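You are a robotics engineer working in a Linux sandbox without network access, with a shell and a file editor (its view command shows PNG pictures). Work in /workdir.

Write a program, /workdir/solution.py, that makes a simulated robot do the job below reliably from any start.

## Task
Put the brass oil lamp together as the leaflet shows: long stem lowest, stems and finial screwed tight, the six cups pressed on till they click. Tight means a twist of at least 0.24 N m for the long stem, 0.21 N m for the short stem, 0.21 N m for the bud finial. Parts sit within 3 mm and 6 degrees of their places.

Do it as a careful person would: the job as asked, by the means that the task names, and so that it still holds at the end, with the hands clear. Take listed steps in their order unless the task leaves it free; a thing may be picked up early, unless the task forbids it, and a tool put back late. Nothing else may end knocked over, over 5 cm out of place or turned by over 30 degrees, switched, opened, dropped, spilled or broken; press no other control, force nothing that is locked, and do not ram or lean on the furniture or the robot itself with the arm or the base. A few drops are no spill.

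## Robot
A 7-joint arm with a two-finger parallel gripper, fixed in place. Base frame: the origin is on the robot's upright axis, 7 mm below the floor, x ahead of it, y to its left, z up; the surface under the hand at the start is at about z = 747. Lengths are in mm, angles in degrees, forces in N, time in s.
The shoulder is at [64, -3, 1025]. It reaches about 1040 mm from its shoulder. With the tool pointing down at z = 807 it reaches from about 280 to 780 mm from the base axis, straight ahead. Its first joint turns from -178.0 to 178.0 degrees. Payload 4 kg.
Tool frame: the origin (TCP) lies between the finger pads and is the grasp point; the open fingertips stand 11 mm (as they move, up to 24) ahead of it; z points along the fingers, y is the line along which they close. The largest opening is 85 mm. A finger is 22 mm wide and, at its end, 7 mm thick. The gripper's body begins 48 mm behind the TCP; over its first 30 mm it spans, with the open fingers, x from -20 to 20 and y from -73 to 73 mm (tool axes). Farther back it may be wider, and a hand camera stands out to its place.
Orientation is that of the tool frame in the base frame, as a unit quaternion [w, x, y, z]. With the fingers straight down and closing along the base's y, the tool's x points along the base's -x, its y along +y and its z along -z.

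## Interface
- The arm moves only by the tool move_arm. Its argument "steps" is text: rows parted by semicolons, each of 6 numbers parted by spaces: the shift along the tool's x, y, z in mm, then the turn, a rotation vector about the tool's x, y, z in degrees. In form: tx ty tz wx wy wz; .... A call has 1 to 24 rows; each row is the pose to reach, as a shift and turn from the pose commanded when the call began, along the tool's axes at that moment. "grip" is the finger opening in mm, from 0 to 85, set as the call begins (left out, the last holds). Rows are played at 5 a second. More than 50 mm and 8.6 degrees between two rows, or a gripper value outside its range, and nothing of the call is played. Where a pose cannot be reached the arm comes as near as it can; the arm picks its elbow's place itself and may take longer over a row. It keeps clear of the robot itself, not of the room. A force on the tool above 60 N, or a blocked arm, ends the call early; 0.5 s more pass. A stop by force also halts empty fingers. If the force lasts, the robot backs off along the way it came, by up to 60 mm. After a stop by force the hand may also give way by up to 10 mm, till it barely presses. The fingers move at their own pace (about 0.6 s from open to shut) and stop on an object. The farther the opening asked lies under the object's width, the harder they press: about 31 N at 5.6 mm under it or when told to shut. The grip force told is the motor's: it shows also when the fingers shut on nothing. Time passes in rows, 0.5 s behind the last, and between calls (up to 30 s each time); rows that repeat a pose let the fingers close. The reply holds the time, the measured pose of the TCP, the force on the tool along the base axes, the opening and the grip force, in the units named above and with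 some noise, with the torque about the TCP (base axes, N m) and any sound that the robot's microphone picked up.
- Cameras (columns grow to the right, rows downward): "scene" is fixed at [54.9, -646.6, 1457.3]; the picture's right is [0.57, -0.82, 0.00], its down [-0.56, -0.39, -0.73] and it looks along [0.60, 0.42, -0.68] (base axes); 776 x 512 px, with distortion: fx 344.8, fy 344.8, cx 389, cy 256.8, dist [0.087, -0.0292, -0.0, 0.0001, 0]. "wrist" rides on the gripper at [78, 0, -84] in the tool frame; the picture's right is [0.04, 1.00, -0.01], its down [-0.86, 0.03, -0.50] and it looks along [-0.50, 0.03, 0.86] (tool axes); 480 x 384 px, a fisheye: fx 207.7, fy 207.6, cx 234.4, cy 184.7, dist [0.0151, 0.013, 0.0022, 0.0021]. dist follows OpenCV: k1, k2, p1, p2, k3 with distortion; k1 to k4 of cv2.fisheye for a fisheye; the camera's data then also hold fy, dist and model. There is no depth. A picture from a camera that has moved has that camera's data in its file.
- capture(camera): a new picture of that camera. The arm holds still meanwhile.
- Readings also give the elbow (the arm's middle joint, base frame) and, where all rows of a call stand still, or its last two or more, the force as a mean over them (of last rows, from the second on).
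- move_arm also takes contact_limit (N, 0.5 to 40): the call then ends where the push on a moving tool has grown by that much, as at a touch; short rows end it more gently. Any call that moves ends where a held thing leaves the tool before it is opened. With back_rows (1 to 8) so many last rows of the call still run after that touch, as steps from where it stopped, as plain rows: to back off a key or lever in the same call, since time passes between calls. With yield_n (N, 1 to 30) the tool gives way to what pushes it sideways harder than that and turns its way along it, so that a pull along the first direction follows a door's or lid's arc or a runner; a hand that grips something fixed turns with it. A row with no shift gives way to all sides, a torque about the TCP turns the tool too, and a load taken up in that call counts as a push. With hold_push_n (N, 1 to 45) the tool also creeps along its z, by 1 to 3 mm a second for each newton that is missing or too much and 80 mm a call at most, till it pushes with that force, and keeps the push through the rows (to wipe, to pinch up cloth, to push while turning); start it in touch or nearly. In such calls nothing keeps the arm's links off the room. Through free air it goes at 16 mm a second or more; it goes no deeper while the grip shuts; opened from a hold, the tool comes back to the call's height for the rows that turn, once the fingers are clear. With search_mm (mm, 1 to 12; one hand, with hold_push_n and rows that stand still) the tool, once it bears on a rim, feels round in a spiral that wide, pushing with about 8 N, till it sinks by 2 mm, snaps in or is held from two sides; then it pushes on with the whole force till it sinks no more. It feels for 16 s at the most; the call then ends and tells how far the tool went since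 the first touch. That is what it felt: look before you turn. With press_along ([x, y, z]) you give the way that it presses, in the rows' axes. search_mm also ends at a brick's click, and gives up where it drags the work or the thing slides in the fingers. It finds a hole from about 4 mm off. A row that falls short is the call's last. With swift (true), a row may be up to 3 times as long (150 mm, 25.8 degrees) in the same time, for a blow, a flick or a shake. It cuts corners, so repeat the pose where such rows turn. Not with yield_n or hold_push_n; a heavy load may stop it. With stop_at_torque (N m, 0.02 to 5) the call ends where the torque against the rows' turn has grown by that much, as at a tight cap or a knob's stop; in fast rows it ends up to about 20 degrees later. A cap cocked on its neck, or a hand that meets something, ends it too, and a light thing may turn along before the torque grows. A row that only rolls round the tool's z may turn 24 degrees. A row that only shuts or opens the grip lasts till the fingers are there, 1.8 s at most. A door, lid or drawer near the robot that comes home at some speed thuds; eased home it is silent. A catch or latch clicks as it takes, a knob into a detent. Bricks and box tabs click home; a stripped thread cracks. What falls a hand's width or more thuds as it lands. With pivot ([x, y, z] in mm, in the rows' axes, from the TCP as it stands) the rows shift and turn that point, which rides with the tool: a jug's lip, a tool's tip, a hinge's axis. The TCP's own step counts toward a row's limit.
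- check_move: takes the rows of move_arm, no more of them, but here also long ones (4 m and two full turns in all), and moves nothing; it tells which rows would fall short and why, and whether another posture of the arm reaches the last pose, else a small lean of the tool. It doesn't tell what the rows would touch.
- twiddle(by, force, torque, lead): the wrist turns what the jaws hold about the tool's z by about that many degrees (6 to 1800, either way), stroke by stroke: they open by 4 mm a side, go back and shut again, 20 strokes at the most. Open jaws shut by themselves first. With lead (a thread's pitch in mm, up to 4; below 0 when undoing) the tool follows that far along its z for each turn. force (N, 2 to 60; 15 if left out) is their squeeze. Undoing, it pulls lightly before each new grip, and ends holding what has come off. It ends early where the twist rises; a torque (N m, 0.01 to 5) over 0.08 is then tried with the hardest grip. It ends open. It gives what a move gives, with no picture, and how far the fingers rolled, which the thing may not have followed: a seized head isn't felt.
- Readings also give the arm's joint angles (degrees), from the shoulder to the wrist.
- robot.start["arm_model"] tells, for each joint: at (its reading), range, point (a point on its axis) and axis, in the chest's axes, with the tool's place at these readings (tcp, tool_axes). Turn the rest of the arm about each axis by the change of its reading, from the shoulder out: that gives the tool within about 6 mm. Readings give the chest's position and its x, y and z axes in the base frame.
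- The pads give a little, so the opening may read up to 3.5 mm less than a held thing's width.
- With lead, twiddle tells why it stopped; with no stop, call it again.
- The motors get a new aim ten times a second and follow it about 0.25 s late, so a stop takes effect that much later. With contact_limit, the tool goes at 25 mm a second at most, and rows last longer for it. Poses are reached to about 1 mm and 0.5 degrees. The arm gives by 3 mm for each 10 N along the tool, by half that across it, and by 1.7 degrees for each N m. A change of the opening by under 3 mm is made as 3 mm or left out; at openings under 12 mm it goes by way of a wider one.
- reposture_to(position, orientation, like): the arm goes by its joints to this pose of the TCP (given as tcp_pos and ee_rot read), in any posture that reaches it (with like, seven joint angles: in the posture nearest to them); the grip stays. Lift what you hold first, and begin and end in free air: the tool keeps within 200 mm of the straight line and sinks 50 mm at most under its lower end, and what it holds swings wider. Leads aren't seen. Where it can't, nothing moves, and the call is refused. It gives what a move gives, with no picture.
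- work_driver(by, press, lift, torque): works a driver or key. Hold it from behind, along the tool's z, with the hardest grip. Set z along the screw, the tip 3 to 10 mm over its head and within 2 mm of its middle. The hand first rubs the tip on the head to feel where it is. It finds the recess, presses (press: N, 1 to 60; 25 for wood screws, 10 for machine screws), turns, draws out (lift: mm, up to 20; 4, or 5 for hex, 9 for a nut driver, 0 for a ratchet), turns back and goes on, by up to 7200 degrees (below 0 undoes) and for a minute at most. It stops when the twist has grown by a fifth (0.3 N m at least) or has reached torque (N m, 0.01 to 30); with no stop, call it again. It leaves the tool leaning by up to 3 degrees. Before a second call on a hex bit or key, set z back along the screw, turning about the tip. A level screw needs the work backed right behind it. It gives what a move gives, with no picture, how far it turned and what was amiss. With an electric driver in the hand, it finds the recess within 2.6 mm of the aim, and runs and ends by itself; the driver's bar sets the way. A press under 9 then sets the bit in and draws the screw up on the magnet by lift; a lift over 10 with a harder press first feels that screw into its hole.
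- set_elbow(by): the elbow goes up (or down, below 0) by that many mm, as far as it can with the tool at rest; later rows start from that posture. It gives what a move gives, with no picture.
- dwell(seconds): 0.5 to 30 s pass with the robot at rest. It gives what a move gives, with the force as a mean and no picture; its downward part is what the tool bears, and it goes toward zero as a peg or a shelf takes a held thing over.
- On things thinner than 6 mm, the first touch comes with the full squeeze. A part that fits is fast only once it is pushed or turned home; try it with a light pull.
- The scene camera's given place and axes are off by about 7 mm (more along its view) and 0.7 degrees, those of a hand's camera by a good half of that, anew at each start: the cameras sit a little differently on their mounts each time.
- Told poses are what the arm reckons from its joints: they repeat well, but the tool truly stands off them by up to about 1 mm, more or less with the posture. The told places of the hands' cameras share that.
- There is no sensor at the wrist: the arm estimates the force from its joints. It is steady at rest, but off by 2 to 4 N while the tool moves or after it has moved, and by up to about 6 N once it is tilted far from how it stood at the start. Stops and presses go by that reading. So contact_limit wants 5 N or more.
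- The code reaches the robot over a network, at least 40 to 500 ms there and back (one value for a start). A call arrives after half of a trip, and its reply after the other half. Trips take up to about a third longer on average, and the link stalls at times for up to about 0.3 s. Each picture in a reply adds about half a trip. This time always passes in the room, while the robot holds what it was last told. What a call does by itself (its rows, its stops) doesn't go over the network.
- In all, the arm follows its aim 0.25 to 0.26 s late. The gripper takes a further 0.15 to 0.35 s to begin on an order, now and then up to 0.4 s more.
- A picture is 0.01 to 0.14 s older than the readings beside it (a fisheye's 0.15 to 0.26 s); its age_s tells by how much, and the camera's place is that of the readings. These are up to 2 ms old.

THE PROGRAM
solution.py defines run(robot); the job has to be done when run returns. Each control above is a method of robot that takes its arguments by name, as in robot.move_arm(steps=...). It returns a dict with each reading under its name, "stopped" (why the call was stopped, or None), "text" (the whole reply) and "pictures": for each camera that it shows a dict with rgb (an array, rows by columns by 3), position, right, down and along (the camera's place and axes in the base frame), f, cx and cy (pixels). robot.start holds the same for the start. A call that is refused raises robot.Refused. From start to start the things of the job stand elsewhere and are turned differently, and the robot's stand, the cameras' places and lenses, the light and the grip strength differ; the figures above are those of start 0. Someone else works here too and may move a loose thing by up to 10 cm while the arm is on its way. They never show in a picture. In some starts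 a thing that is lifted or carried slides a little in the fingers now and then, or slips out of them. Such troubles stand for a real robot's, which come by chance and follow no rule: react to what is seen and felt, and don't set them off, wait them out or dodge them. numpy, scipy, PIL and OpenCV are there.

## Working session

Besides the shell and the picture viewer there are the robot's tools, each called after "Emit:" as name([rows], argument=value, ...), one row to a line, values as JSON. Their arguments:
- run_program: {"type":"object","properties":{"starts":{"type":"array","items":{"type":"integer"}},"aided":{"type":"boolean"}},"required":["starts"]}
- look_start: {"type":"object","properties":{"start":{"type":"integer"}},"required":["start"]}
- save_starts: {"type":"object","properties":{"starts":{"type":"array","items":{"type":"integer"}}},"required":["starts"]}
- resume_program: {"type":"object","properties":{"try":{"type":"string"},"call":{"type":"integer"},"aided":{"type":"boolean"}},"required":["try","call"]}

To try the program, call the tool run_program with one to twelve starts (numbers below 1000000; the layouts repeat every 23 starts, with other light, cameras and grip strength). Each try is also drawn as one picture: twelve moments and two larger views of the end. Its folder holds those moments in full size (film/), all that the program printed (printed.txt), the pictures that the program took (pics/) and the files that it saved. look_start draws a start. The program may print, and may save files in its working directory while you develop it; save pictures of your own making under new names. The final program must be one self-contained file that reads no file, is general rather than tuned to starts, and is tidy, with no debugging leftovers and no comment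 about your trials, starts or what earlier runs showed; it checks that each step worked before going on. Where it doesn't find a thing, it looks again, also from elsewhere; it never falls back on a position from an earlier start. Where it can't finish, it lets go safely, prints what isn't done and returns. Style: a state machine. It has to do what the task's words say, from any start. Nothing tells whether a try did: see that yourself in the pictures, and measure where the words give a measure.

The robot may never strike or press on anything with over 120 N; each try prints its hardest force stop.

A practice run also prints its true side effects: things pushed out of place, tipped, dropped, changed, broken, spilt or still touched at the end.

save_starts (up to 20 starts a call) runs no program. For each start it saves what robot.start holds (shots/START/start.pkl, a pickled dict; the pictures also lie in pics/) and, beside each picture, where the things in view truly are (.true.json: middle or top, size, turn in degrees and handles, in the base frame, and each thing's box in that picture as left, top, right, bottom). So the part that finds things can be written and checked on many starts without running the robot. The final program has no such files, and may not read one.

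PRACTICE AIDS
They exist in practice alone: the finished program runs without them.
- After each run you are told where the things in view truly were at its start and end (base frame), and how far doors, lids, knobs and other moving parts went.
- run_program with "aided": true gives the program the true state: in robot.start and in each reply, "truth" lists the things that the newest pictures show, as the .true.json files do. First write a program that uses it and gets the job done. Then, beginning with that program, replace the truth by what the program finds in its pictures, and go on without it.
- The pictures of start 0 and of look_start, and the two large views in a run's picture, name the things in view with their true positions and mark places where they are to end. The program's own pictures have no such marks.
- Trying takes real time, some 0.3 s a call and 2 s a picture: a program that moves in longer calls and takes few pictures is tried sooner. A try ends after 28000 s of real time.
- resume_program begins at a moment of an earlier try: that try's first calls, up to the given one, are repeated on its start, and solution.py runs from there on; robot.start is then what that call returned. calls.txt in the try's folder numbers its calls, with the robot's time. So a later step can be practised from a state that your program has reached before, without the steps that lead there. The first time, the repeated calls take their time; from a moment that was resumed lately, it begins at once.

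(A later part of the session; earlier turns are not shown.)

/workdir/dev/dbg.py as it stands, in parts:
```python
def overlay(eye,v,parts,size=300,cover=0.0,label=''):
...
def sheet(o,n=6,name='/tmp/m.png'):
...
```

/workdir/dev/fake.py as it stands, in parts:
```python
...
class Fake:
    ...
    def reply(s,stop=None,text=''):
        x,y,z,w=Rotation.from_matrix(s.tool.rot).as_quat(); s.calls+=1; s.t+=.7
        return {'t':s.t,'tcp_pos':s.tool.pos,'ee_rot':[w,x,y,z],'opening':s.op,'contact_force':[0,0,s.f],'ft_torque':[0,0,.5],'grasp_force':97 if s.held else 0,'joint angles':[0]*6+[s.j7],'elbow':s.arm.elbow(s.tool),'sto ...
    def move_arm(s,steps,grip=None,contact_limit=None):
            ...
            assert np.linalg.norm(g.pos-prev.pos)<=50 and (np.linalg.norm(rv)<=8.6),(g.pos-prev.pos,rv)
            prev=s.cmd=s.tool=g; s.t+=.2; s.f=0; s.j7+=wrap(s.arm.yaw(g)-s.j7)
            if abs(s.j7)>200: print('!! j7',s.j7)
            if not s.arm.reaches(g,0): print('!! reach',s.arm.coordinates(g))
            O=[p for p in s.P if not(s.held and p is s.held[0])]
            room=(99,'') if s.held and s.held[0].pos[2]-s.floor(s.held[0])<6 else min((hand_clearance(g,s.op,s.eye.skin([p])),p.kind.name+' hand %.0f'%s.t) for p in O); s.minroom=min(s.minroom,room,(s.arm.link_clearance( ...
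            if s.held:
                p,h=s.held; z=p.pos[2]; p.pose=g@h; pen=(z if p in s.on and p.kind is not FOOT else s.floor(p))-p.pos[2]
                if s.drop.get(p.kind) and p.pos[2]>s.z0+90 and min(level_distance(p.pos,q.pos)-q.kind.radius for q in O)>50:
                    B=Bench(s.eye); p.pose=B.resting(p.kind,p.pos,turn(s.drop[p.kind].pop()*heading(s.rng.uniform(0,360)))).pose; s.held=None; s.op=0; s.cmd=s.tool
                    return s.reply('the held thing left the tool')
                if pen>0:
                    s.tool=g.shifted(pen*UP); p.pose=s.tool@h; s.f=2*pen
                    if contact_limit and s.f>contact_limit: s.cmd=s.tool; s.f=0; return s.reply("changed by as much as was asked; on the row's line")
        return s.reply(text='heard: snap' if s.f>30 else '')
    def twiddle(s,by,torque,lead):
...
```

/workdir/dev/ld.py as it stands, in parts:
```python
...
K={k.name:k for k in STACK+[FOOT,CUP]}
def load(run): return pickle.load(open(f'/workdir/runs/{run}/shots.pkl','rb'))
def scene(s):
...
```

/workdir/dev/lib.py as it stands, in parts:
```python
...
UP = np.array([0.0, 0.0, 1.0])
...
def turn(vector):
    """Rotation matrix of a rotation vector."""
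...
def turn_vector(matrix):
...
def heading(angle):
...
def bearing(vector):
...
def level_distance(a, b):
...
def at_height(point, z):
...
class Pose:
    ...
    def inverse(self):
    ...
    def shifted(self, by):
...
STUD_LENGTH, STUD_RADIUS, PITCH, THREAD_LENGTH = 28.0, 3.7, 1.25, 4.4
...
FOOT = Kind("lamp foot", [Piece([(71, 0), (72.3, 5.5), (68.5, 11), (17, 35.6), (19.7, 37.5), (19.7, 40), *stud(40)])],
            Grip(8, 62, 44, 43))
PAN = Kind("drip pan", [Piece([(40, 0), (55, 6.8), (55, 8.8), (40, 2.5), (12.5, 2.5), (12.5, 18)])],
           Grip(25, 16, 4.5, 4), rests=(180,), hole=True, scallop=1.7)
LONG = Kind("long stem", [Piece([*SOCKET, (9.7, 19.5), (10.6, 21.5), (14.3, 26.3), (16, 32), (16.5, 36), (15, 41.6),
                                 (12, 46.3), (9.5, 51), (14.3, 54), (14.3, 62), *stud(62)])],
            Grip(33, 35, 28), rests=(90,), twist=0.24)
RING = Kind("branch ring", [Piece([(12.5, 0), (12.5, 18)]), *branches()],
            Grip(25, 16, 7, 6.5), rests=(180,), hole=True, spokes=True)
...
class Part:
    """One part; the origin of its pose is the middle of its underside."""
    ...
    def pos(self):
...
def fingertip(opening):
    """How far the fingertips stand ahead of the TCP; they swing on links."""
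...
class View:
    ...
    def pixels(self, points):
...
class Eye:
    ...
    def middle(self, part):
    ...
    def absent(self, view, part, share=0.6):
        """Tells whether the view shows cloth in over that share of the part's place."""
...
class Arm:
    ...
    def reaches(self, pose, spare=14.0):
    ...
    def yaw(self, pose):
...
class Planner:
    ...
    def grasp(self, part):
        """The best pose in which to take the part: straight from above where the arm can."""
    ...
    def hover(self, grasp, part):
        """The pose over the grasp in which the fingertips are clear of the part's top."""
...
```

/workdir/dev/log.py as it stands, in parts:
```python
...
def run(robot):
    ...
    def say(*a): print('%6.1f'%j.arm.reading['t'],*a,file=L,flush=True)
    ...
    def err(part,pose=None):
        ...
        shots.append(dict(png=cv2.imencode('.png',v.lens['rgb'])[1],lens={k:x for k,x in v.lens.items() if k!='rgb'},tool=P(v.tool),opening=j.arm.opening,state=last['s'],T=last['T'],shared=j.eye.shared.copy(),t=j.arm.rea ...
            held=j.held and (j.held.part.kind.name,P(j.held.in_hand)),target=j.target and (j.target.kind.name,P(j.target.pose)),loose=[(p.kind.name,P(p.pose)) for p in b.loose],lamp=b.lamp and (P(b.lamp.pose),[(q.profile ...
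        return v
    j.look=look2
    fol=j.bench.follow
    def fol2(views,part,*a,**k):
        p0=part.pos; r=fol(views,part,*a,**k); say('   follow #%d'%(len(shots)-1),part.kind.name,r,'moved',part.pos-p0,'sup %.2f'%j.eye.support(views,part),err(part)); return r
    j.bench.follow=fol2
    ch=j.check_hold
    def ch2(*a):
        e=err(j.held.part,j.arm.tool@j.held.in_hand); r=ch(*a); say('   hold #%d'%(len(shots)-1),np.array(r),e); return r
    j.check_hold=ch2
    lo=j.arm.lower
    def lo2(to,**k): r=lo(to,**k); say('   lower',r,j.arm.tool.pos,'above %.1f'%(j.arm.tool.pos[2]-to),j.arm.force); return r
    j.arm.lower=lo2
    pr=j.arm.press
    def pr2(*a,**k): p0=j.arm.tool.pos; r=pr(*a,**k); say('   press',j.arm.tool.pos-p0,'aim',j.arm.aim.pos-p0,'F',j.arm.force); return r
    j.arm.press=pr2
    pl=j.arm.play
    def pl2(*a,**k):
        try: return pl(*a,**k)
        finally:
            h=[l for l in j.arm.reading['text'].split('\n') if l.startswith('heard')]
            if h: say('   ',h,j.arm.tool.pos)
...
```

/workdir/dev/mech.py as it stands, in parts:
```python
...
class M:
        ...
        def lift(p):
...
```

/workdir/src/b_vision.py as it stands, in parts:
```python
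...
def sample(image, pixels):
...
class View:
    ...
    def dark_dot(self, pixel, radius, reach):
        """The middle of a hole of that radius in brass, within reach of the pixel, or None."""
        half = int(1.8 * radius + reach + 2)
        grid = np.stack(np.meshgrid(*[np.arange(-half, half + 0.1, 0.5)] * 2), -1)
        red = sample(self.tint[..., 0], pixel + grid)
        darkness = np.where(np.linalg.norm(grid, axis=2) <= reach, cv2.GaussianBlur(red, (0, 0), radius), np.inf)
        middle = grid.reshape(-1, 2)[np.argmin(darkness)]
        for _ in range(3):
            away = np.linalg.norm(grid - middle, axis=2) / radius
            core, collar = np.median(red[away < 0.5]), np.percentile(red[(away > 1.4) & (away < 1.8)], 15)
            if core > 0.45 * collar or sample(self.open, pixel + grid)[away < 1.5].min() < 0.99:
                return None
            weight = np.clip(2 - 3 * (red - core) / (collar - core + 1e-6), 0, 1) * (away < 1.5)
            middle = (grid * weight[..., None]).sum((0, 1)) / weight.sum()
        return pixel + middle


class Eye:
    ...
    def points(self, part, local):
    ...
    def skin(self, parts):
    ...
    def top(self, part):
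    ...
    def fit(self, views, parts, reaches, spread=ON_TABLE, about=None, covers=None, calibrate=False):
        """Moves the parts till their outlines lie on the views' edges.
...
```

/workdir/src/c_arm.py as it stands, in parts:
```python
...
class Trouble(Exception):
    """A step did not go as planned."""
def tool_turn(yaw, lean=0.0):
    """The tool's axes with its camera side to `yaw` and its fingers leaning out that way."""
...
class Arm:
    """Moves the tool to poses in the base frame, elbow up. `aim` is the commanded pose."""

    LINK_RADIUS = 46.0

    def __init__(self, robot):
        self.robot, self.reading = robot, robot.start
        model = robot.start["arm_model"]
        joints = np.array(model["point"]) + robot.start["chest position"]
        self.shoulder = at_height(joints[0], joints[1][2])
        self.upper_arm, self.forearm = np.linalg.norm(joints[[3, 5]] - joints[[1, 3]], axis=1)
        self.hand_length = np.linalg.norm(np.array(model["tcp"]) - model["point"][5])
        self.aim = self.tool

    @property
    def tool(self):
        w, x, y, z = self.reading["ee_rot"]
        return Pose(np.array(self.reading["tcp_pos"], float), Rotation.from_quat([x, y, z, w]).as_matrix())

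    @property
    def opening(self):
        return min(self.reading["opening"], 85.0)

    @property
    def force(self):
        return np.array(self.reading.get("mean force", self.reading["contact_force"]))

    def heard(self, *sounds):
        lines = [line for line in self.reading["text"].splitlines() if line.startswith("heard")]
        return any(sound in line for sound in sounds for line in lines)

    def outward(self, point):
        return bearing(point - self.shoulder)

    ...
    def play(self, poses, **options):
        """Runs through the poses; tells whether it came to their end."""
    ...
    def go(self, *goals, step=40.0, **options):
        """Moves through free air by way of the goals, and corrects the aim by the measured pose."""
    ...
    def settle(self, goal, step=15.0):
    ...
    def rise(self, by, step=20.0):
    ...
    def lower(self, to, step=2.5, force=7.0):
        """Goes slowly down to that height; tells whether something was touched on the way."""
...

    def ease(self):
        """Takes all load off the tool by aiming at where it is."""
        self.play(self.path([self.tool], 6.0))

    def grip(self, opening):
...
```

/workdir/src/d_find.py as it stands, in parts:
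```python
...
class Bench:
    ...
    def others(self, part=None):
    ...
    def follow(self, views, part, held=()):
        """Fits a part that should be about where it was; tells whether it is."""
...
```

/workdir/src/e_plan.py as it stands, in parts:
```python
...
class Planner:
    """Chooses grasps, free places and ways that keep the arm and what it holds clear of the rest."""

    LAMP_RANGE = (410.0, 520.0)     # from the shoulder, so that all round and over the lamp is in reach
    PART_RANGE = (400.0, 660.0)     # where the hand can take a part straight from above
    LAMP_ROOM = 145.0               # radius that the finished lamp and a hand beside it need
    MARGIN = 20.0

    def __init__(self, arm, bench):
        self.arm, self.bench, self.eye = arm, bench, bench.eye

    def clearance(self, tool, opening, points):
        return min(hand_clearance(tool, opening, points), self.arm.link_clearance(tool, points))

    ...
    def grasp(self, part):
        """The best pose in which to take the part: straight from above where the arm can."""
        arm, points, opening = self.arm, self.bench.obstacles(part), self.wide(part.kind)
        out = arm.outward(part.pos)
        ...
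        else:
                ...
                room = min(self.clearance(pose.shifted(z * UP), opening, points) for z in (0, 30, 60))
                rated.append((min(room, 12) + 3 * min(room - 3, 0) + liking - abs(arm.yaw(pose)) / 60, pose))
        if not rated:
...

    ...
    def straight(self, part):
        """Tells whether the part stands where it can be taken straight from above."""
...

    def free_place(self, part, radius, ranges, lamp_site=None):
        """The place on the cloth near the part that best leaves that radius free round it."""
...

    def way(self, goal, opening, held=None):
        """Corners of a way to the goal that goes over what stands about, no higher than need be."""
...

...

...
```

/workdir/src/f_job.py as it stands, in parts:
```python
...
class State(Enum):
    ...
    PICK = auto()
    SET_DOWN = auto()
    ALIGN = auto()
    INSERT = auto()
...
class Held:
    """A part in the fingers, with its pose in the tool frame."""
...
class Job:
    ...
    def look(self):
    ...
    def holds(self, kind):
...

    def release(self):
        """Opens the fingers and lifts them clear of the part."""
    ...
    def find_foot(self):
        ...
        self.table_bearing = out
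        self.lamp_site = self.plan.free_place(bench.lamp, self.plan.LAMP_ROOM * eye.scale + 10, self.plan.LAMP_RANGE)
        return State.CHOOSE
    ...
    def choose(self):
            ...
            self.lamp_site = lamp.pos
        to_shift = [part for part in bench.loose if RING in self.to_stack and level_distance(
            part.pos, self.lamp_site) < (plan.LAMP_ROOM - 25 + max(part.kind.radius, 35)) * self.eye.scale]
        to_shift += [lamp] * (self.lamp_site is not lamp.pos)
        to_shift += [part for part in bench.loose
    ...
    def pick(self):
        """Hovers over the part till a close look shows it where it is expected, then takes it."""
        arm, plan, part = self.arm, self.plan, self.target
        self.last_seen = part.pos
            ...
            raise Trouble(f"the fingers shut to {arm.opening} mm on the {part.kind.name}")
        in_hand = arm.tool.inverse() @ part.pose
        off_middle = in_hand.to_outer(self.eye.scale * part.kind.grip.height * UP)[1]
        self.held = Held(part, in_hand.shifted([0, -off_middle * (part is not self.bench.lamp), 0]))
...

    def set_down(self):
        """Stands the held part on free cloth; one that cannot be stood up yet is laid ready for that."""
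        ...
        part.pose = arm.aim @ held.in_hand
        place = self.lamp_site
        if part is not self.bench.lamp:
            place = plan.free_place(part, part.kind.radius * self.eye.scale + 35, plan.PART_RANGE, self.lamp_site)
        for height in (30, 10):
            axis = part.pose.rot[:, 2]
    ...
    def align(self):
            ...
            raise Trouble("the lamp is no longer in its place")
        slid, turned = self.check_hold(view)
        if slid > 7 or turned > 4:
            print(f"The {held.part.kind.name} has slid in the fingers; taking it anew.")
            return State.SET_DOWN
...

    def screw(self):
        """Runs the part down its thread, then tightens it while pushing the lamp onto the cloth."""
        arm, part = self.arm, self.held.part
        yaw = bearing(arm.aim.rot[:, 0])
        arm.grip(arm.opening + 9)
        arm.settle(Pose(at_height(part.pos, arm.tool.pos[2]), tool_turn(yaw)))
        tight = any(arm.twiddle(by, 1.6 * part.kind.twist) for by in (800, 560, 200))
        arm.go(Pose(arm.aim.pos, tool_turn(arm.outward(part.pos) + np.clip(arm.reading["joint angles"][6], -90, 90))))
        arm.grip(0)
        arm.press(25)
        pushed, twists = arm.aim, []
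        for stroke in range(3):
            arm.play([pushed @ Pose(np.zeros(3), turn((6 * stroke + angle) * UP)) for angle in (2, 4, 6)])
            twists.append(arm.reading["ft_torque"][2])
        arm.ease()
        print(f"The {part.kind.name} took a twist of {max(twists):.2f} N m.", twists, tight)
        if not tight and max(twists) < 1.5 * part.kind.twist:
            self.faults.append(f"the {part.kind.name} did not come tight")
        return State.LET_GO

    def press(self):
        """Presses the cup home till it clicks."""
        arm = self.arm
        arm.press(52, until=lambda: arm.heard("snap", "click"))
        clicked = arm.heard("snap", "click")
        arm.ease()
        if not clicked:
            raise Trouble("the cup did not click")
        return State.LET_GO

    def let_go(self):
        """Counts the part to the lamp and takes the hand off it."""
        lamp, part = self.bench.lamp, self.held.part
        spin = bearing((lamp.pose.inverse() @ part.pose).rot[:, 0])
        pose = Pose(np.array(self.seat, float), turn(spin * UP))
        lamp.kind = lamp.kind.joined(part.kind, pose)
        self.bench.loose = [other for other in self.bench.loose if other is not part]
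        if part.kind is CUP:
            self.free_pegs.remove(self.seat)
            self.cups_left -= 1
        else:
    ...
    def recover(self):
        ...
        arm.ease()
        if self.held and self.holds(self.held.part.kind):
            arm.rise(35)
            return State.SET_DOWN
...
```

```bash
cd /workdir/src && python3 - <<'EOF'
import re
p=open('e_plan.py').read()
a=p.index('    def free_place'); b=p.index('    def way(')
p=p[:a]+'''    def hindrance(self, kind, place, site):
        """How far a part at that place reaches into the foot's way to the site, or into the lamp's room there."""
        foot, scale = self.bench.lamp.pos[:2], self.eye.scale
        place, way = place[..., :2] - foot, site[..., :2] - foot
        along = np.clip((place * way).sum(-1) / ((way * way).sum(-1) + 1e-9), 0, 1)
        in_the_way = (FOOT.radius + kind.radius) * scale + 10 - np.linalg.norm(place - along[..., None] * way, axis=-1)
        room = 0 if kind in (PAN, LONG, RING) else self.LAMP_ROOM * scale
        return np.maximum(in_the_way, room - np.linalg.norm(place - way, axis=-1))

    def best_spot(self, costs, radius, ranges):
        """The spot of least cost within the ranges that has that radius of cloth round it."""
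        spots, room = self.bench.spots, self.bench.spot_room
        reach = np.linalg.norm((spots - self.arm.shoulder)[:, :2], axis=1)
        costs = (costs + 100 * np.abs(reach - np.clip(reach, *ranges))
                 + 40 * np.maximum(radius - room, 0) + 4 * np.maximum(radius + 50 - room, 0))
        return at_height(spots[np.argmin(costs)], self.eye.table)

    def lamp_site(self):
        """Where to build the lamp: a place to which the foot slides with the fewest parts set aside."""
        spots = self.bench.spots
        costs = 0.3 * np.linalg.norm(spots - self.bench.lamp.pos, axis=1)
        for part in self.bench.loose:
            costs += (100 if self.straight(part) else 20) * (self.hindrance(part.kind, part.pos, spots) > -5)
        return self.best_spot(costs, self.LAMP_ROOM * self.eye.scale, self.LAMP_RANGE)

    def free_place(self, part, lamp_site):
        """A place near the part where it is clear of the other parts and of the lamp."""
        spots, scale = self.bench.spots, self.eye.scale
        radius = part.kind.radius * scale + 35
        lack = 2 * np.maximum(self.hindrance(part.kind, spots, lamp_site) + 35, 0)
        for other in self.bench.others(part):
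            size = scale * max(other.kind.radius, other.kind.height / 2 * (other.tilt > 20))
            lack += np.maximum(radius + size - np.linalg.norm((spots - self.eye.middle(other))[:, :2], axis=1), 0)
        return self.best_spot(np.linalg.norm((spots - part.pos)[:, :2], axis=1) + 30 * lack, radius, self.PART_RANGE)

'''+p[b:]
p=p.replace("LAMP_ROOM = 145.0 ","LAMP_ROOM = 155.0 ")
p=p.replace('''                rated.append((min(room, 12) + 3 * min(room - 3, 0) + liking - abs(arm.yaw(pose)) / 60, pose))''',
'''                strain = 6 * (lean > 0 and not arm.reaches(pose, spare=14 + 0.6 * lean)) + abs(arm.yaw(pose)) / 60
                rated.append((min(room, 12) + 3 * min(room - 3, 0) + liking - strain, pose))''')
open('e_plan.py','w').write(p)
EOF
cd ../dev; cat > t_a.py <<'EOF'
from ld import *
S=load('020_start6'); o=[]
for i in (20,23):
    s=S[i]; eye,b,v=scene(s); p=[q for q in b.loose if q.kind is PAN][0]; o.append(overlay(eye,v,[p],400)); b.follow([v],p); o.append(overlay(eye,v,[p],400))
sheet(o,4)
for i in (14,15,16):
    s=S[i]; eye,b,v=scene(s); print(i,len(b.loose))
    for n,p in S[i-1]['loose']:
        if eye.absent(v,Part(K[n],Pose(*p))): print(n,p[0],v.pixels(p[0]),[t['centre'] for t in s['T'] if t['name']==n])
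S=load('020_start17')
for i,s in enumerate(S): print(i,s['t'],[t['centre'] for t in s['T'] if t['name']=='bud finial'],end='; ')
EOF
python3 t_a.py
```

```text
14 12
15 12
16 11
branch ring [530.7 528.5 750.4] [367.3 -16.4] [[528.0, 530.0, 758.0]]
0 9.7 [[573.0, 488.0, 776.0]]; 1 12.0 [[573.0, 488.0, 776.0]]; 2 14.9 [[573.0, 488.0, 776.0]]; 3 17.9 [[573.0, 488.0, 776.0]]; 4 20.2 [[573.0, 488.0, 776.0]]; 5 22.9 [[573.0, 488.0, 776.0]]; 6 25.9 [[573.0, 488.0, 776.0]]; 7 28.0 [[573.0, 488.0, 776.0]]; 8 32.3 [[573.0, 488.0, 776.0]]; 9 35.1 [[573.0, 488.0, 776.0]]; 10 37.2 [[573.0, 488.0, 776.0]]; 11 43.1 [[573.0, 488.0, 776.0]]; 12 45.2 [[573.0, 488.0, 776.0]]; 13 48.1 [[573.0, 488.0, 776.0]]; 14 61.0 [[573.0, 488.0, 776.0]]; 15 66.0 [[573.0, 488.0, 776.0]]; 16 73.9 [[573.0, 488.0, 776.0]]; 17 85.8 [[573.0, 488.0, 776.0]]; 18 91.3 [[573.0, 488.0, 776.0]]; 19 97.3 [[573.0, 488.0, 776.0]]; 20 112.7 [[573.0, 488.0, 776.0]]; 21 120.0 [[573.0, 488.0, 776.0]]; 22 125.4 [[573.0, 488.0, 776.0]]; 23 271.6 [[573.0, 488.0, 776.0]]; 24 277.8 [[573.0, 488.0, 776.0]]; 25 283.2 [[573.0, 488.0, 776.0]]; 26 287.1 [[573.0, 488.0, 776.0]]; 27 295.9 [[573.0, 488.0, 776.0]]; 28 300.7 [[573.0, 488.0, 776.0]]; 29 306.8 [[573.0, 488.0, 776.0]]; 30 331.0 [[573.0, 488.0, 776.0]]; 31 336.5 [[573.0, 488.0, 776.0]]; 32 339.9 [[573.0, 488.0, 776.0]]; 33 356.7 [[573.0, 488.0, 776.0]]; 34 363.9 [[573.0, 488.0, 776.0]]; 35 369.0 [[573.0, 488.0, 776.0]]; 36 386.1 [[573.0, 488.0, 776.0]]; 37 392.3 [[511.0, 495.0, 776.0]]; 38 399.4 [[511.0, 495.0, 776.0]]; 39 535.4 [[511.0, 495.0, 776.0]]; 40 540.9 [[511.0, 495.0, 776.0]]; 41 545.0 [[511.0, 495.0, 776.0]]; 42 550.3 [[511.0, 495.0, 776.0]]; 43 557.5 [[511.0, 495.0, 776.0]]; 44 559.7 [[511.0, 495.0, 776.0]]; 45 562.6 [[511.0, 495.0, 776.0]]; 46 565.4 [[511.0, 495.0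, 776.0]]; 47 567.5 [[511.0, 495.0, 776.0]]; 48 570.2 [[511.0, 495.0, 776.0]]; 49 576.6 [[511.0, 495.0, 776.0]]; 50 582.0 [[511.0, 495.0, 776.0]]; 51 587.9 [[511.0, 495.0, 776.0]]; 52 608.5 [[511.0, 495.0, 776.0]]; 53 614.9 [[511.0, 495.0, 776.0]]; 54 623.3 [[495.0, -75.0, 1002.0]]; 55 656.8 [[443.0, -558.0, 22.0]]; 56 667.9 [[443.0, -558.0, 22.0]]; 57 673.3 [[443.0, -558.0, 22.0]]; 58 678.8 [[443.0, -558.0, 22.0]]; 59 708.4 [[443.0, -558.0, 22.0]]; 60 713.2 [[443.0, -558.0, 22.0]]; 61 718.1 [[443.0, -558.0, 22.0]]; 62 747.1 [[443.0, -558.0, 22.0]]; 63 752.1 [[443.0, -558.0, 22.0]]; 64 757.9 [[443.0, -558.0, 22.0]]; 65 785.6 [[443.0, -558.0, 22.0]]; 66 790.7 [[443.0, -558.0, 22.0]]; 67 796.6 [[443.0, -558.0, 22.0]]; 68 829.7 [[443.0, -558.0, 22.0]]; 69 836.1 [[443.0, -558.0, 22.0]]; 70 841.6 [[443.0, -558.0, 22.0]]; 71 870.3 [[443.0, -558.0, 22.0]]; 72 877.7 [[443.0, -558.0, 22.0]]; 73 883.8 [[443.0, -558.0, 22.0]]; 74 905.7 [[443.0, -558.0, 22.0]]; 75 908.3 [[443.0, -558.0, 22.0]]; 
```

View /tmp/m.png

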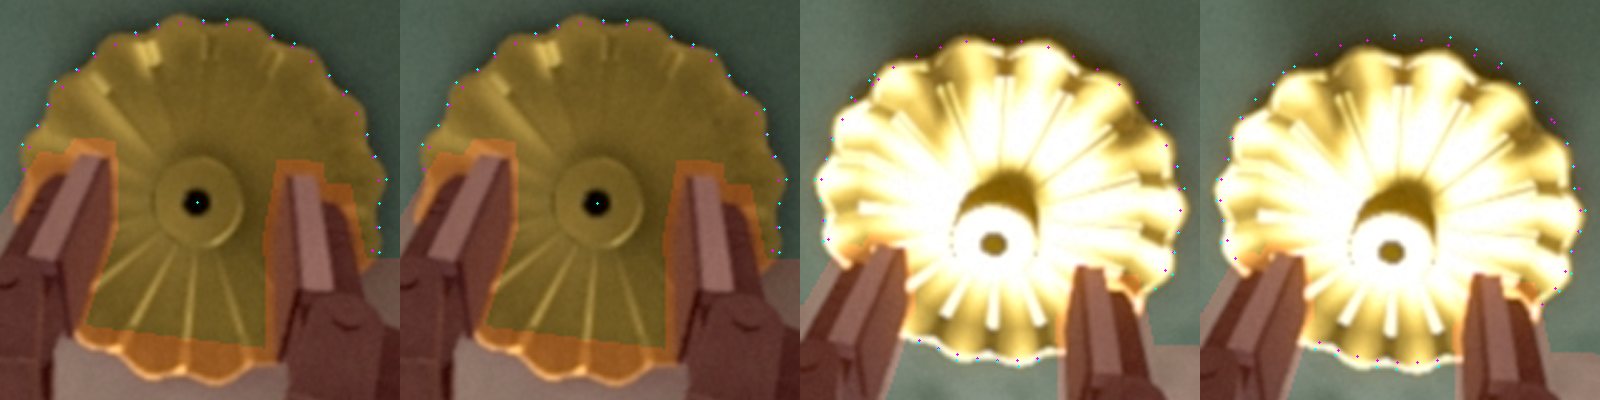

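```bash
cd /workdir/src && python3 - <<'EOF'
p=open('b_vision.py').read()
a=p.index('        red = sample(self.tint[..., 0], pixel + grid)'); b=p.index('        return pixel + middle')
p=p[:a]+p[a:b].replace('self.tint[..., 0]','self.tint.mean(2)').replace('red','light').replace('0.45','0.6')+p[b:]
open('b_vision.py','w').write(p)

p=open('f_job.py').read()
def rep(a,b):
    global p
    assert p.count(a)==1,a
    p=p.replace(a,b)
def span(a,b,new):
    global p
    i=p.index(a); j=p.index(b,i); p=p[:i]+new+p[j:]
rep("    SET_DOWN = auto()\n","    SLIDE = auto()\n    SET_DOWN = auto()\n")
rep("self.plan.free_place(bench.lamp, self.plan.LAMP_ROOM * eye.scale + 10, self.plan.LAMP_RANGE)","self.plan.lamp_site()")
span("        to_shift = [part for part in bench.loose if RING","        to_shift += [lamp]",
"""        to_shift = [part for part in bench.loose
                    if RING in self.to_stack and plan.hindrance(part.kind, part.pos, self.lamp_site) > 0]
""")
span("        in_hand = arm.tool.inverse() @ part.pose\n","    def set_down",'''        across = arm.tool.rot[:, 1]
        centred = part.pose.shifted(across * (across @ (arm.tool.pos - eye.points(part, part.kind.grip.height * UP))))
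        part.pose, view = centred, self.look()
        eye.fit([view], [part], (6, 3, 1.5), spread=(3, 0, 0, 0, 0, 0), about=Pose(part.pos, turn((bearing(across) + 90) * UP)))
        if level_distance(part.pos, centred.pos) > 6 or eye.absent(view, part, 0.2):
            raise Trouble(f"the {part.kind.name} does not sit well between the fingers")
        if not part.kind.hole:
            part.pose = centred.shifted((part.pos - centred.pos) / 2)
        self.held = Held(part, arm.tool.inverse() @ part.pose)
        if part is self.bench.lamp:
            return State.SLIDE
        arm.rise(25, step=13.0)
        if not self.holds(part.kind):
            raise Trouble(f"the {part.kind.name} did not come up")
        return State.ALIGN if self.fitting and grasp.rot[2, 2] < -0.999 else State.SET_DOWN

    def slide(self):
        """Slides the foot to the lamp's site; it is too heavy for the outstretched arm to lift."""
        arm, foot = self.arm, self.held.part
        swing = turn((arm.outward(self.lamp_site) - arm.outward(foot.pos)) * UP)
        arm.glide(Pose(self.lamp_site, swing @ foot.pose.rot) @ self.held.in_hand.inverse())
        foot.pose = Pose(self.lamp_site)
        self.release()
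        if not self.bench.follow([self.look()], foot):
            raise Trouble("the lamp foot did not come along")
        return State.CHOOSE

    def check_hold(self, view):
        """Looks whether the part still sits in the fingers as it did; if not, measures how it sits now."""
        eye, held, tool = self.eye, self.held, self.arm.tool
        part, before = held.part, tool @ held.in_hand
        part.pose = before
        covers = self.bench.covers([view], self.bench.others(part))
        eye.fit([view], [part], (6, 3, 1.5), spread=(3, 0, 0, 0, 0, 0), about=tool, covers=covers)
        firm = np.linalg.norm(part.pos - before.pos) < 2.5 and not eye.absent(view, part, 0.1)
        part.pose = before
        if not firm:
            eye.fit([view], [part], (8, 4, 2, 1.5), spread=(0.3, 0, 3, 0, 2, 0), about=tool, covers=covers)
            held.in_hand = tool.inverse() @ part.pose
        return firm

''')
rep("arm, plan, part = self.arm, self.plan, self.target","arm, eye, plan, part = self.arm, self.eye, self.plan, self.target")
span("        place = self.lamp_site\n","        for height in (30","        place = plan.free_place(part, self.lamp_site)\n")
rep("""        slid, turned = self.check_hold(view)
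        if slid > 7 or turned > 4:
""","        if not self.check_hold(view):\n")
span("    def screw(self)","    def let_go",'''    def screw(self):
        """Starts the part on its thread, runs it down, and tightens it while pushing the lamp onto the cloth."""
        arm, part = self.arm, self.held.part
        arm.press(10)
        arm.roll(90)
        arm.ease()
        if not arm.is_held_down():
            raise Trouble(f"the {part.kind.name} did not catch its thread")
        axis, twist = (arm.tool @ self.held.in_hand).pos, 0.0
        arm.grip(arm.opening + 9)
        arm.settle(Pose(at_height(axis, arm.tool.pos[2]), tool_turn(arm.outward(axis))))
        for turns in ((800, 560, 200), (400,), (400,)):
            stopped = any(arm.twiddle(by, 1.6 * part.kind.twist) for by in turns)
            arm.go(Pose(arm.aim.pos, tool_turn(arm.outward(axis) + np.clip(arm.reading["joint angles"][6], -90, 90))))
            unloaded = arm.twist
            arm.grip(0)
            arm.press(18)
            twist = np.median([arm.roll(6, step=2) for _ in range(4)][1:]) - unloaded
            arm.ease()
            if stopped and twist > 1.4 * part.kind.twist:
                break
        print(f"The {part.kind.name} took a twist of {twist:.2f} N m.")
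        if twist < part.kind.twist:
            self.faults.append(f"the {part.kind.name} did not come tight")
        return State.LET_GO

    def press(self):
        """Presses the cup home till it clicks; if it slides in the fingers, with the shut fingers in its bowl."""
        arm, cup = self.arm, self.held.part
        if arm.press(52, give=4):
            arm.ease()
            return State.LET_GO
        arm.ease()
        arm.grip(arm.opening + 10)
        arm.go(self.plan.hover(arm.aim, cup))
        arm.grip(0)
        rim = self.eye.top(cup)[2] + fingertip(0)
        clicked = arm.lower(rim - 16) and arm.press(52, give=4)
        arm.ease()
        arm.rise(25)
        if not clicked:
            raise Trouble("the cup did not click")
        return State.LET_GO

''')
rep("        if self.held and self.holds(self.held.part.kind):\n            arm.rise(35)","        if self.carries():\n            arm.rise(35)")
rep("        if self.held and self.holds(self.held.part.kind):\n            self.set_down()","        if self.carries():\n            self.set_down()")
rep("    def release(self):",'''    def carries(self):
        return self.held is not None and self.held.part is not self.bench.lamp and self.holds(self.held.part.kind)

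    def release(self):''')
open('f_job.py','w').write(p)

p=open('c_arm.py').read()
span("    def heard(self","    def outward",'''    @property
    def twist(self):
        return self.reading["ft_torque"][2]

    @property
    def clicked(self):
        return any(line.startswith("heard") and ("snap" in line or "click" in line)
                   for line in self.reading["text"].splitlines())

''')
span("    def press(self","    def ease",'''    def glide(self, goal):
        """Moves slowly along a straight line."""
        begun, way = self.aim, self.aim.inverse() @ goal
        shares = np.linspace(0, 1, int(np.linalg.norm(way.pos) / 12) + 3)[1:]
        self.play([begun @ Pose(share * way.pos, turn(share * turn_vector(way.rot))) for share in shares])

    def roll(self, by, step=8):
        """Turns the tool the way that screws in, following the thread; returns the twist against it."""
        angles = np.linspace(0, by, int(np.ceil(by / step)) + 1)[1:]
        self.play([self.aim @ Pose(PITCH * angle / 360 * UP, turn(angle * UP)) for angle in angles])
        return self.twist

    def press(self, force, give=8.0):
        """Builds up a push straight down till that force, that much give or a click; tells whether it clicked."""
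        lowest = self.tool.pos[2] - give
        for _ in range(14):
            push = self.force
            if push[2] > force - 3 or self.clicked or self.tool.pos[2] < lowest:
                break
            depth = np.clip((force - push[2]) / 2, 1, 5)
            shift = 0.1 * push * [1, 1, 0] - depth * (UP + self.SIDE_GIVE * heading(self.outward(self.aim.pos)))
            self.play([self.aim.shifted(shift / 2), self.aim.shifted(shift)])
        return self.clicked

    def is_held_down(self):
        """Tells by a light pull whether what the fingers hold is fast."""
        aim, height = self.aim, self.tool.pos[2]
        self.play([aim.shifted(3 * UP)] * 2)
        fast = self.tool.pos[2] < height + 1.5
        self.play([aim])
        return fast

''')
rep("    LINK_RADIUS = 46.0\n","    LINK_RADIUS = 46.0\n    SIDE_GIVE = 0.14    # under a push the tool gives outward by this share of its upward give\n")
open('c_arm.py','w').write(p)

p=open('../dev/log.py').read()
span("    ch=j.check_hold","    lo=j.arm.lower",'''    ch=j.check_hold
    def ch2(*a):
        e=err(j.held.part,j.arm.tool@j.held.in_hand); r=ch(*a); say('   hold #%d'%(len(shots)-1),r,e,'' if r else 'then '+err(j.held.part)); return r
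    j.check_hold=ch2
    ro=j.arm.roll
    def ro2(*a,**k): r=ro(*a,**k); say('   roll',a,r); return r
    j.arm.roll=ro2
''')
rep("'F',j.arm.force); return r","'F',j.arm.force,r); return r")
open('../dev/log.py','w').write(p)
p=open('../dev/fake.py').read()
rep("                if pen>0:","                if p.kind.twist and pen>0 and abs(rv[2])>5 and p.pos[2]>s.z0+20 and p not in s.on: s.on.append(p)\n                if pen>0 or (p in s.on and p.kind.twist):")
rep("'ft_torque':[0,0,.5]","'ft_torque':[0,0,.5*bool(s.held)]")
rep("                if s.drop.get(p.kind)","                if p.kind is FOOT: s.minroom=min(s.minroom,(cKDTree(s.eye.skin(O)).query(s.eye.skin([p]))[0].min(),'foot'))\n                if s.drop.get(p.kind)")
open('../dev/fake.py','w').write(p)
EOF
cd ../dev && ./mk.sh && export OMP_NUM_THREADS=1 && (python3 fake.py 8 6 3 | grep -v twist > /tmp/a.txt & python3 fake.py 10 20 7 | grep -v twist; wait; cat /tmp/a.txt)
```

```text
The lamp is put together.
10 t 821 calls 271 pics 68 cpu 82 on 13 setdowns 3 surveys 0 room 2.4 branch ring hand 278 site [359.5 410.  743. ]
The lamp is put together.
20 t 841 calls 282 pics 71 cpu 93 on 13 setdowns 4 surveys 0 room 1.6 branch ring hand 280 site [ 539.9 -199.5  735.1]
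The lamp is put together.
7 t 855 calls 291 pics 74 cpu 95 on 13 setdowns 5 surveys 0 room 1.9 branch ring hand 296 site [ 429.9 -359.6  742.1]
The lamp is put together.
8 t 856 calls 291 pics 74 cpu 91 on 13 setdowns 5 surveys 0 room 2.4 branch ring hand 292 site [439.3 349.7 743.1]
The lamp is put together.
6 t 840 calls 282 pics 71 cpu 105 on 13 setdowns 4 surveys 0 room 1.8 branch ring hand 301 site [479.5 300.1 750. ]
The lamp is put together.
3 t 841 calls 282 pics 71 cpu 96 on 13 setdowns 4 surveys 0 room 2.0 branch ring hand 300 site [549.6 170.1 744.1]
```

```bash
cd /workdir && cat dev/lib.py dev/log.py > solution.py
```

```text
(no output)
```

Emit:
run_program(starts=[8,29,33,43,26,30], aided=true)

```text
start 8: the program ran to its end; ended at 3595 s after 2578 calls; force stops 2, the hardest at 85 N; side effects: oil tip is still touched; picture: runs/026_start8/film.png
truly, at the start (base frame, mm): lamp foot middle [648.0, 384.0, 780.0], turned -93.0 degrees; drip pan middle [448.0, 619.0, 753.0], turned -66.0 degrees; branch ring middle [629.0, 628.0, 753.0], turned -76.0 degrees; crown dish middle [699.0, 226.0, 753.0], turned -94.0 degrees; long stem middle [326.0, 562.0, 792.0], turned -56.0 degrees; short stem middle [728.0, 127.0, 783.0], turned -116.0 degrees; bud finial middle [413.0, 778.0, 774.0], turned -57.0 degrees; oil cup middle [433.0, 314.0, 758.0], turned -60.0 degrees; oil cup middle [485.0, 262.0, 758.0], turned -59.0 degrees; oil cup middle [430.0, 174.0, 758.0], turned -96.0 degrees; oil cup middle [596.0, 243.0, 758.0], turned -72.0 degrees; oil cup middle [525.0, 121.0, 758.0], turned -111.0 degrees; oil cup middle [704.0, 71.0, 758.0], turned -39.0 degrees
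truly, at the end (base frame, mm): lamp foot middle [502.0, 303.0, 809.0], turned 27.0 degrees; drip pan middle [508.0, 307.0, 823.0], turned 44.0 degrees; branch ring middle [538.0, 330.0, 900.0], turned 39.0 degrees; crown dish middle [563.0, 348.0, 961.0], turned 87.0 degrees; long stem middle [528.0, 322.0, 875.0], turned -166.0 degrees; short stem middle [556.0, 343.0, 944.0], turned 171.0 degrees; bud finial middle [580.0, 361.0, 1005.0], turned -126.0 degrees; oil cup middle [450.0, 90.0, 758.0], turned -60.0 degrees; oil cup middle [529.0, 210.0, 758.0], turned -162.0 degrees; oil cup middle [430.0, 174.0, 758.0], turned -96.0 degrees; oil cup middle [596.0, 243.0, 758.0], turned -72.0 degrees; oil cup middle [525.0, 121.0, 758.0], turned -111.0 degrees; oil cup middle [704.0, 71.0, 758.0], turned -39.0 degrees; leaflet middle [902.0, 424.0, 867.0], turned -83.0 degrees
The long stem took a twist of 0.97 N m.
The short stem took a twist of 0.48 N m.
INSERT: the bud finial would not go on
ALIGN: stopped in row 6: the held thing left the tool; the commanded pose is now the measured one
INSERT: the bud finial would not go on
INSERT: the bud finial would not go on
INSERT: the bud finial would not go on
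INSERT: the bud finial would not go on
INSERT: the bud finial would not go on
INSERT: the bud finial would not go on
The bud finial has slid in the fingers; taking it anew.
INSERT: the bud finial would not go on
The bud finial has slid in the fingers; taking it anew.
INSERT: the bud finial would not go on
INSERT: the bud finial would not go on
INSERT: the bud finial would not go on
INSERT: the bud finial would not go on
INSERT: the bud finial would not go on
INSERT: the bud finial would not go on
INSERT: the bud finial would not go on
INSERT: the bud finial would not go on
INSERT: the bud finial would not go on
INSERT: the bud finial would not go on
INSERT: the bud finial would not go on
SET_DOWN: stopped in row 14: the force on the tool passed its limit at 63 N (the readings are from after the stop); the commanded pose is now the measured one
RECOVER: stopped in row 3: the arm was blocked; the commanded pose is now the measured one
RECOVER: stopped in row 3: the arm was blocked; the commanded pose is now the measured one
RECOVER: stopped in row 3: the arm was blocked; the commanded pose is now the measured one
RECOVER: stopped in row 3: the arm was blocked; the commanded pose is now the measured one
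WITHDRAW: stopped in row 5: the force on the tool passed its limit at 85 N (the readings are from after the stop); the commanded pose is now the measured one
Not done: the bud finial is not on; 6 of the cups are not on

start 29: the program ran to its end; ended at 1265 s after 631 calls; force stops 23, the hardest at 107 N; side effects: oil bowl is still touched; oil tip is still touched; picture: runs/026_start29/film.png
truly, at the start (base frame, mm): lamp foot middle [620.0, 376.0, 783.0], turned -84.0 degrees; drip pan middle [745.0, 591.0, 758.0], turned -82.0 degrees; branch ring middle [531.0, 528.0, 758.0], turned -38.0 degrees; crown dish middle [696.0, 234.0, 758.0], turned -104.0 degrees; long stem middle [431.0, 604.0, 794.0], turned -65.0 degrees; short stem middle [480.0, 615.0, 786.0], turned -37.0 degrees; bud finial middle [696.0, 84.0, 777.0], turned -115.0 degrees; oil cup middle [484.0, 301.0, 763.0], turned -116.0 degrees; oil cup middle [463.0, 123.0, 763.0], turned -101.0 degrees; oil cup middle [539.0, -13.0, 763.0], turned -76.0 degrees; oil cup middle [624.0, 218.0, 763.0], turned -104.0 degrees; oil cup middle [625.0, 84.0, 763.0], turned -79.0 degrees; oil cup middle [555.0, 161.0, 763.0], turned -82.0 degrees; leaflet middle [886.0, 262.0, 875.0], turned -89.0 degrees
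truly, at the end (base frame, mm): lamp foot middle [296.0, 417.0, 790.0], turned -68.0 degrees; drip pan middle [297.0, 419.0, 805.0], turned -70.0 degrees; branch ring middle [302.0, 425.0, 883.0], turned 17.0 degrees; crown dish middle [306.0, 431.0, 946.0], turned -10.0 degrees; long stem middle [300.0, 423.0, 858.0], turned -166.0 degrees; short stem middle [305.0, 429.0, 928.0], turned -100.0 degrees; bud finial middle [308.0, 434.0, 990.0], turned -77.0 degrees; oil cup middle [300.0, 526.0, 765.0], turned -92.0 degrees; oil cup middle [463.0, 123.0, 763.0], turned -101.0 degrees; oil cup middle [539.0, -13.0, 763.0], turned -76.0 degrees; oil cup middle [624.0, 218.0, 763.0], turned -104.0 degrees; oil cup middle [625.0, 84.0, 763.0], turned -79.0 degrees; oil cup middle [555.0, 161.0, 763.0], turned -82.0 degrees
are from after the stop); the commanded pose is now the measured one
SET_DOWN: stopped in row 5: the force on the tool passed its limit at 96 N (the readings are from after the stop); the commanded pose is now the measured one
SET_DOWN: stopped in row 5: the force on the tool passed its limit at 95 N (the readings are from after the stop); the commanded pose is now the measured one
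SET_DOWN: stopped in row 5: the force on the tool passed its limit at 82 N (the readings are from after the stop); the commanded pose is now the measured one
SET_DOWN: stopped in row 3: the force on the tool passed its limit at 60 N (the readings are from after the stop); the commanded pose is now the measured one
SET_DOWN: stopped in row 5: the force on the tool passed its limit at 72 N (the readings are from after the stop); the commanded pose is now the measured one
SET_DOWN: stopped in row 5: the force on the tool passed its limit at 90 N (the readings are from after the stop); the commanded pose is now the measured one
SET_DOWN: stopped in row 3: the force on the tool passed its limit at 60 N (the readings are from after the stop); the commanded pose is now the measured one
SET_DOWN: stopped in row 5: the force on the tool passed its limit at 80 N (the readings are from after the stop); the commanded pose is now the measured one
SET_DOWN: stopped in row 3: the force on the tool passed its limit at 60 N (the readings are from after the stop); the commanded pose is now the measured one
SET_DOWN: stopped in row 5: the force on the tool passed its limit at 96 N (the readings are from after the stop); the commanded pose is now the measured one
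SET_DOWN: stopped in row 3: the force on the tool passed its limit at 60 N (the readings are from after the stop); the commanded pose is now the measured one
SET_DOWN: stopped in row 5: the force on the tool passed its limit at 74 N (the readings are from after the stop); the commanded pose is now the measured one
SET_DOWN: stopped in row 3: the force on the tool passed its limit at 60 N (the readings are from after the stop); the commanded pose is now the measured one
SET_DOWN: stopped in row 5: the force on the tool passed its limit at 85 N (the readings are from after the stop); the commanded pose is now the measured one
WITHDRAW: stopped in row 3: the force on the tool passed its limit at 74 N (the readings are from after the stop); the commanded pose is now the measured one
Not done: the bud finial is not on; 6 of the cups are not on

start 33: the program ran to its end; ended at 4296 s after 3009 calls; force stops 0; side effects: none; picture: runs/026_start33/film.png
truly, at the start (base frame, mm): lamp foot middle [510.0, 370.0, 778.0], turned -74.0 degrees; drip pan middle [610.0, 629.0, 752.0], turned -79.0 degrees; branch ring middle [470.0, 568.0, 752.0], turned -81.0 degrees; crown dish middle [404.0, 88.0, 752.0], turned -85.0 degrees; long stem middle [401.0, 683.0, 789.0], turned -96.0 degrees; short stem middle [593.0, 775.0, 781.0], turned -87.0 degrees; bud finial middle [743.0, 167.0, 772.0], turned -71.0 degrees; oil cup middle [398.0, 249.0, 757.0], turned -78.0 degrees; oil cup middle [511.0, 178.0, 757.0], turned -73.0 degrees; oil cup middle [561.0, 256.0, 757.0], turned -106.0 degrees; oil cup middle [655.0, 238.0, 757.0], turned -58.0 degrees; oil cup middle [545.0, 118.0, 757.0], turned -93.0 degrees; oil cup middle [533.0, 34.0, 757.0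], turned -100.0 degrees
truly, at the end (base frame, mm): lamp foot middle [380.0, 408.0, 778.0], turned -76.0 degrees; drip pan middle [379.0, 407.0, 793.0], turned -73.0 degrees; branch ring middle [380.0, 408.0, 876.0], turned -77.0 degrees; crown dish middle [380.0, 408.0, 942.0], turned -52.0 degrees; long stem middle [380.0, 408.0, 849.0], turned 59.0 degrees; short stem middle [380.0, 408.0, 924.0], turned 66.0 degrees; bud finial middle [380.0, 408.0, 981.0], turned 172.0 degrees; oil cup middle [430.0, 454.0, 887.0], turned -32.0 degrees; oil cup middle [487.0, 350.0, 757.0], turned -35.0 degrees; oil cup middle [364.0, 474.0, 887.0], turned 4.0 degrees; oil cup middle [561.0, 329.0, 757.0], turned -42.0 degrees; oil cup middle [545.0, 118.0, 757.0], turned -93.0 degrees; oil cup middle [533.0, 34.0, 757.0], turned -100.0 degrees
The long stem took a twist of 1.15 N m.
ALIGN: stopped in row 4: the held thing left the tool; the commanded pose is now the measured one
The short stem took a twist of 0.73 N m.
INSERT: the bud finial would not go on
INSERT: the bud finial would not go on
INSERT: the bud finial would not go on
INSERT: the bud finial would not go on
INSERT: the bud finial would not go on
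INSERT: the bud finial would not go on
INSERT: the bud finial would not go on
INSERT: the bud finial would not go on
INSERT: the bud finial would not go on
INSERT: the bud finial would not go on
INSERT: the bud finial would not go on
INSERT: the bud finial would not go on
INSERT: the bud finial would not go on
INSERT: the bud finial would not go on
INSERT: the bud finial would not go on
INSERT: the bud finial would not go on
INSERT: the bud finial would not go on
INSERT: the bud finial would not go on
INSERT: the bud finial would not go on
INSERT: the bud finial would not go on
INSERT: the bud finial would not go on
INSERT: the bud finial would not go on
The bud finial took a twist of 0.59 N m.
PRESS: the cup did not click
INSERT: the oil cup would not go on
Not done: 4 of the cups are not on

start 43: the program ran to its end; ended at 4990 s after 3035 calls; force stops 0; side effects: none; picture: runs/026_start43/film.png
truly, at the start (base frame, mm): lamp foot middle [654.0, -311.0, 771.0], turned -152.0 degrees; drip pan middle [724.0, -154.0, 744.0], turned -128.0 degrees; branch ring middle [883.0, -222.0, 744.0], turned -122.0 degrees; crown dish middle [286.0, -291.0, 744.0], turned -129.0 degrees; long stem middle [504.0, -542.0, 782.0], turned -179.0 degrees; short stem middle [710.0, 28.0, 774.0], turned -117.0 degrees; bud finial middle [933.0, -71.0, 765.0], turned -116.0 degrees; oil cup middle [482.0, -150.0, 749.0], turned -142.0 degrees; oil cup middle [431.0, -341.0, 749.0], turned -126.0 degrees; oil cup middle [563.0, -480.0, 749.0], turned -156.0 degrees; oil cup middle [454.0, -241.0, 749.0], turned -105.0 degrees; oil cup middle [473.0, -397.0, 749.0], turned -169.0 degrees; oil cup middle [371.0, -363.0, 749.0], turned -127.0 degrees
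truly, at the end (base frame, mm): lamp foot middle [557.0, -193.0, 771.0], turned -158.0 degrees; drip pan middle [557.0, -193.0, 787.0], turned -137.0 degrees; branch ring middle [557.0, -193.0, 871.0], turned -130.0 degrees; crown dish middle [557.0, -193.0, 938.0], turned -73.0 degrees; long stem middle [557.0, -193.0, 844.0], turned -24.0 degrees; short stem middle [557.0, -193.0, 919.0], turned -13.0 degrees; bud finial middle [700.0, -60.0, 765.0], turned -114.0 degrees; oil cup middle [510.0, 0.0, 749.0], turned -124.0 degrees; oil cup middle [431.0, -341.0, 749.0], turned -126.0 degrees; oil cup middle [563.0, -480.0, 749.0], turned -156.0 degrees; oil cup middle [401.0, -441.0, 749.0], turned -124.0 degrees; oil cup middle [473.0, -397.0, 749.0], turned -169.0 degrees; oil cup middle [371.0, -363.0, 749.0], turned -127.0 degrees
PICK: the lamp foot is no longer in its place
The long stem took a twist of 0.75 N m.
The short stem took a twist of 0.72 N m.
INSERT: the bud finial would not go on
INSERT: the bud finial would not go on
INSERT: the bud finial would not go on
INSERT: the bud finial would not go on
INSERT: the bud finial would not go on
INSERT: the bud finial would not go on
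INSERT: the bud finial would not go on
INSERT: the bud finial would not go on
INSERT: the bud finial would not go on
INSERT: the bud finial would not go on
INSERT: the bud finial would not go on
INSERT: the bud finial would not go on
INSERT: the bud finial would not go on
INSERT: the bud finial would not go on
INSERT: the bud finial would not go on
INSERT: the bud finial would not go on
INSERT: the bud finial would not go on
INSERT: the bud finial would not go on
INSERT: the bud finial would not go on
INSERT: the bud finial would not go on
INSERT: the bud finial would not go on
INSERT: the bud finial would not go on
INSERT: the bud finial would not go on
INSERT: the bud finial would not go on
Not done: the bud finial is not on; 6 of the cups are not on

start 26: the program ran to its end; ended at 1049 s after 402 calls; force stops 0; side effects: none; picture: runs/026_start26/film.png
truly, at the start (base frame, mm): lamp foot middle [694.0, 176.0, 780.0], turned -115.0 degrees; drip pan middle [834.0, 365.0, 754.0], turned -109.0 degrees; branch ring middle [638.0, 354.0, 754.0], turned -66.0 degrees; crown dish middle [763.0, 22.0, 754.0], turned -134.0 degrees; long stem middle [700.0, -102.0, 791.0], turned -137.0 degrees; short stem middle [634.0, 486.0, 783.0], turned -84.0 degrees; bud finial middle [526.0, 404.0, 774.0], turned -105.0 degrees; oil cup middle [483.0, 90.0, 758.0], turned -78.0 degrees; oil cup middle [496.0, 12.0, 758.0], turned -65.0 degrees; oil cup middle [421.0, -55.0, 758.0], turned -100.0 degrees; oil cup middle [582.0, 53.0, 758.0], turned -78.0 degrees; oil cup middle [587.0, -46.0, 758.0], turned -98.0 degrees; oil cup middle [528.0, -131.0, 758.0], turned -126.0 degrees
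truly, at the end (base frame, mm): lamp foot middle [486.0, 190.0, 780.0], turned -124.0 degrees; drip pan middle [486.0, 189.0, 795.0], turned -120.0 degrees; branch ring middle [486.0, 190.0, 878.0], turned -78.0 degrees; crown dish middle [486.0, 189.0, 944.0], turned -115.0 degrees; long stem middle [486.0, 190.0, 851.0], turned -155.0 degrees; short stem middle [486.0, 190.0, 926.0], turned -158.0 degrees; bud finial middle [486.0, 190.0, 983.0], turned -103.0 degrees; oil cup middle [472.0, 257.0, 889.0], turned 46.0 degrees; oil cup middle [551.0, 169.0, 889.0], turned -117.0 degrees; oil cup middle [501.0, 123.0, 889.0], turned 158.0 degrees; oil cup middle [537.0, 236.0, 889.0], turned -7.0 degrees; oil cup middle [421.0, 211.0, 889.0], turned 103.0 degrees; oil cup middle [436.0, 144.0, 889.0], turned 143.0 degrees
The long stem took a twist of 1.03 N m.
The short stem took a twist of 0.92 N m.
The bud finial took a twist of 0.57 N m.
PICK: the oil cup is no longer in its place
The lamp is put together.

start 30: the program ran to its end; ended at 1518 s after 741 calls; force stops 0; side effects: none; picture: runs/026_start30/film.png
truly, at the start (base frame, mm): lamp foot middle [408.0, -466.0, 776.0], turned -131.0 degrees; drip pan middle [672.0, -412.0, 751.0], turned -125.0 degrees; branch ring middle [370.0, -285.0, 751.0], turned -145.0 degrees; crown dish middle [354.0, -674.0, 751.0], turned -127.0 degrees; long stem middle [387.0, -787.0, 788.0], turned -96.0 degrees; short stem middle [433.0, -162.0, 780.0], turned -121.0 degrees; bud finial middle [716.0, -291.0, 770.0], turned -84.0 degrees; oil cup middle [263.0, -400.0, 755.0], turned -120.0 degrees; oil cup middle [227.0, -529.0, 755.0], turned -170.0 degrees; oil cup middle [86.0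, -519.0, 755.0], turned -113.0 degrees; oil cup middle [331.0, -552.0, 755.0], turned -118.0 degrees; oil cup middle [263.0, -650.0, 755.0], turned -137.0 degrees; oil cup middle [195.0, -666.0, 755.0], turned -156.0 degrees
truly, at the end (base frame, mm): lamp foot middle [431.0, -365.0, 776.0], turned -167.0 degrees; drip pan middle [430.0, -366.0, 792.0], turned -177.0 degrees; branch ring middle [431.0, -366.0, 874.0], turned -164.0 degrees; crown dish middle [430.0, -365.0, 939.0], turned -132.0 degrees; long stem middle [431.0, -365.0, 847.0], turned 24.0 degrees; short stem middle [431.0, -365.0, 921.0], turned -12.0 degrees; bud finial middle [431.0, -365.0, 977.0], turned -25.0 degrees; oil cup middle [479.0, -413.0, 885.0], turned -64.0 degrees; oil cup middle [496.0, -347.0, 885.0], turned -117.0 degrees; oil cup middle [447.0, -300.0, 885.0], turned 83.0 degrees; oil cup middle [414.0, -431.0, 885.0], turned 169.0 degrees; oil cup middle [365.0, -384.0, 885.0], turned 145.0 degrees; oil cup middle [382.0, -319.0, 885.0], turned -158.0 degrees
The long stem took a twist of 0.72 N m.
The short stem took a twist of 0.51 N m.
INSERT: the bud finial would not go on
INSERT: the bud finial would not go on
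INSERT: the bud finial would not go on
The bud finial took a twist of 0.38 N m.
The lamp is put together.
```

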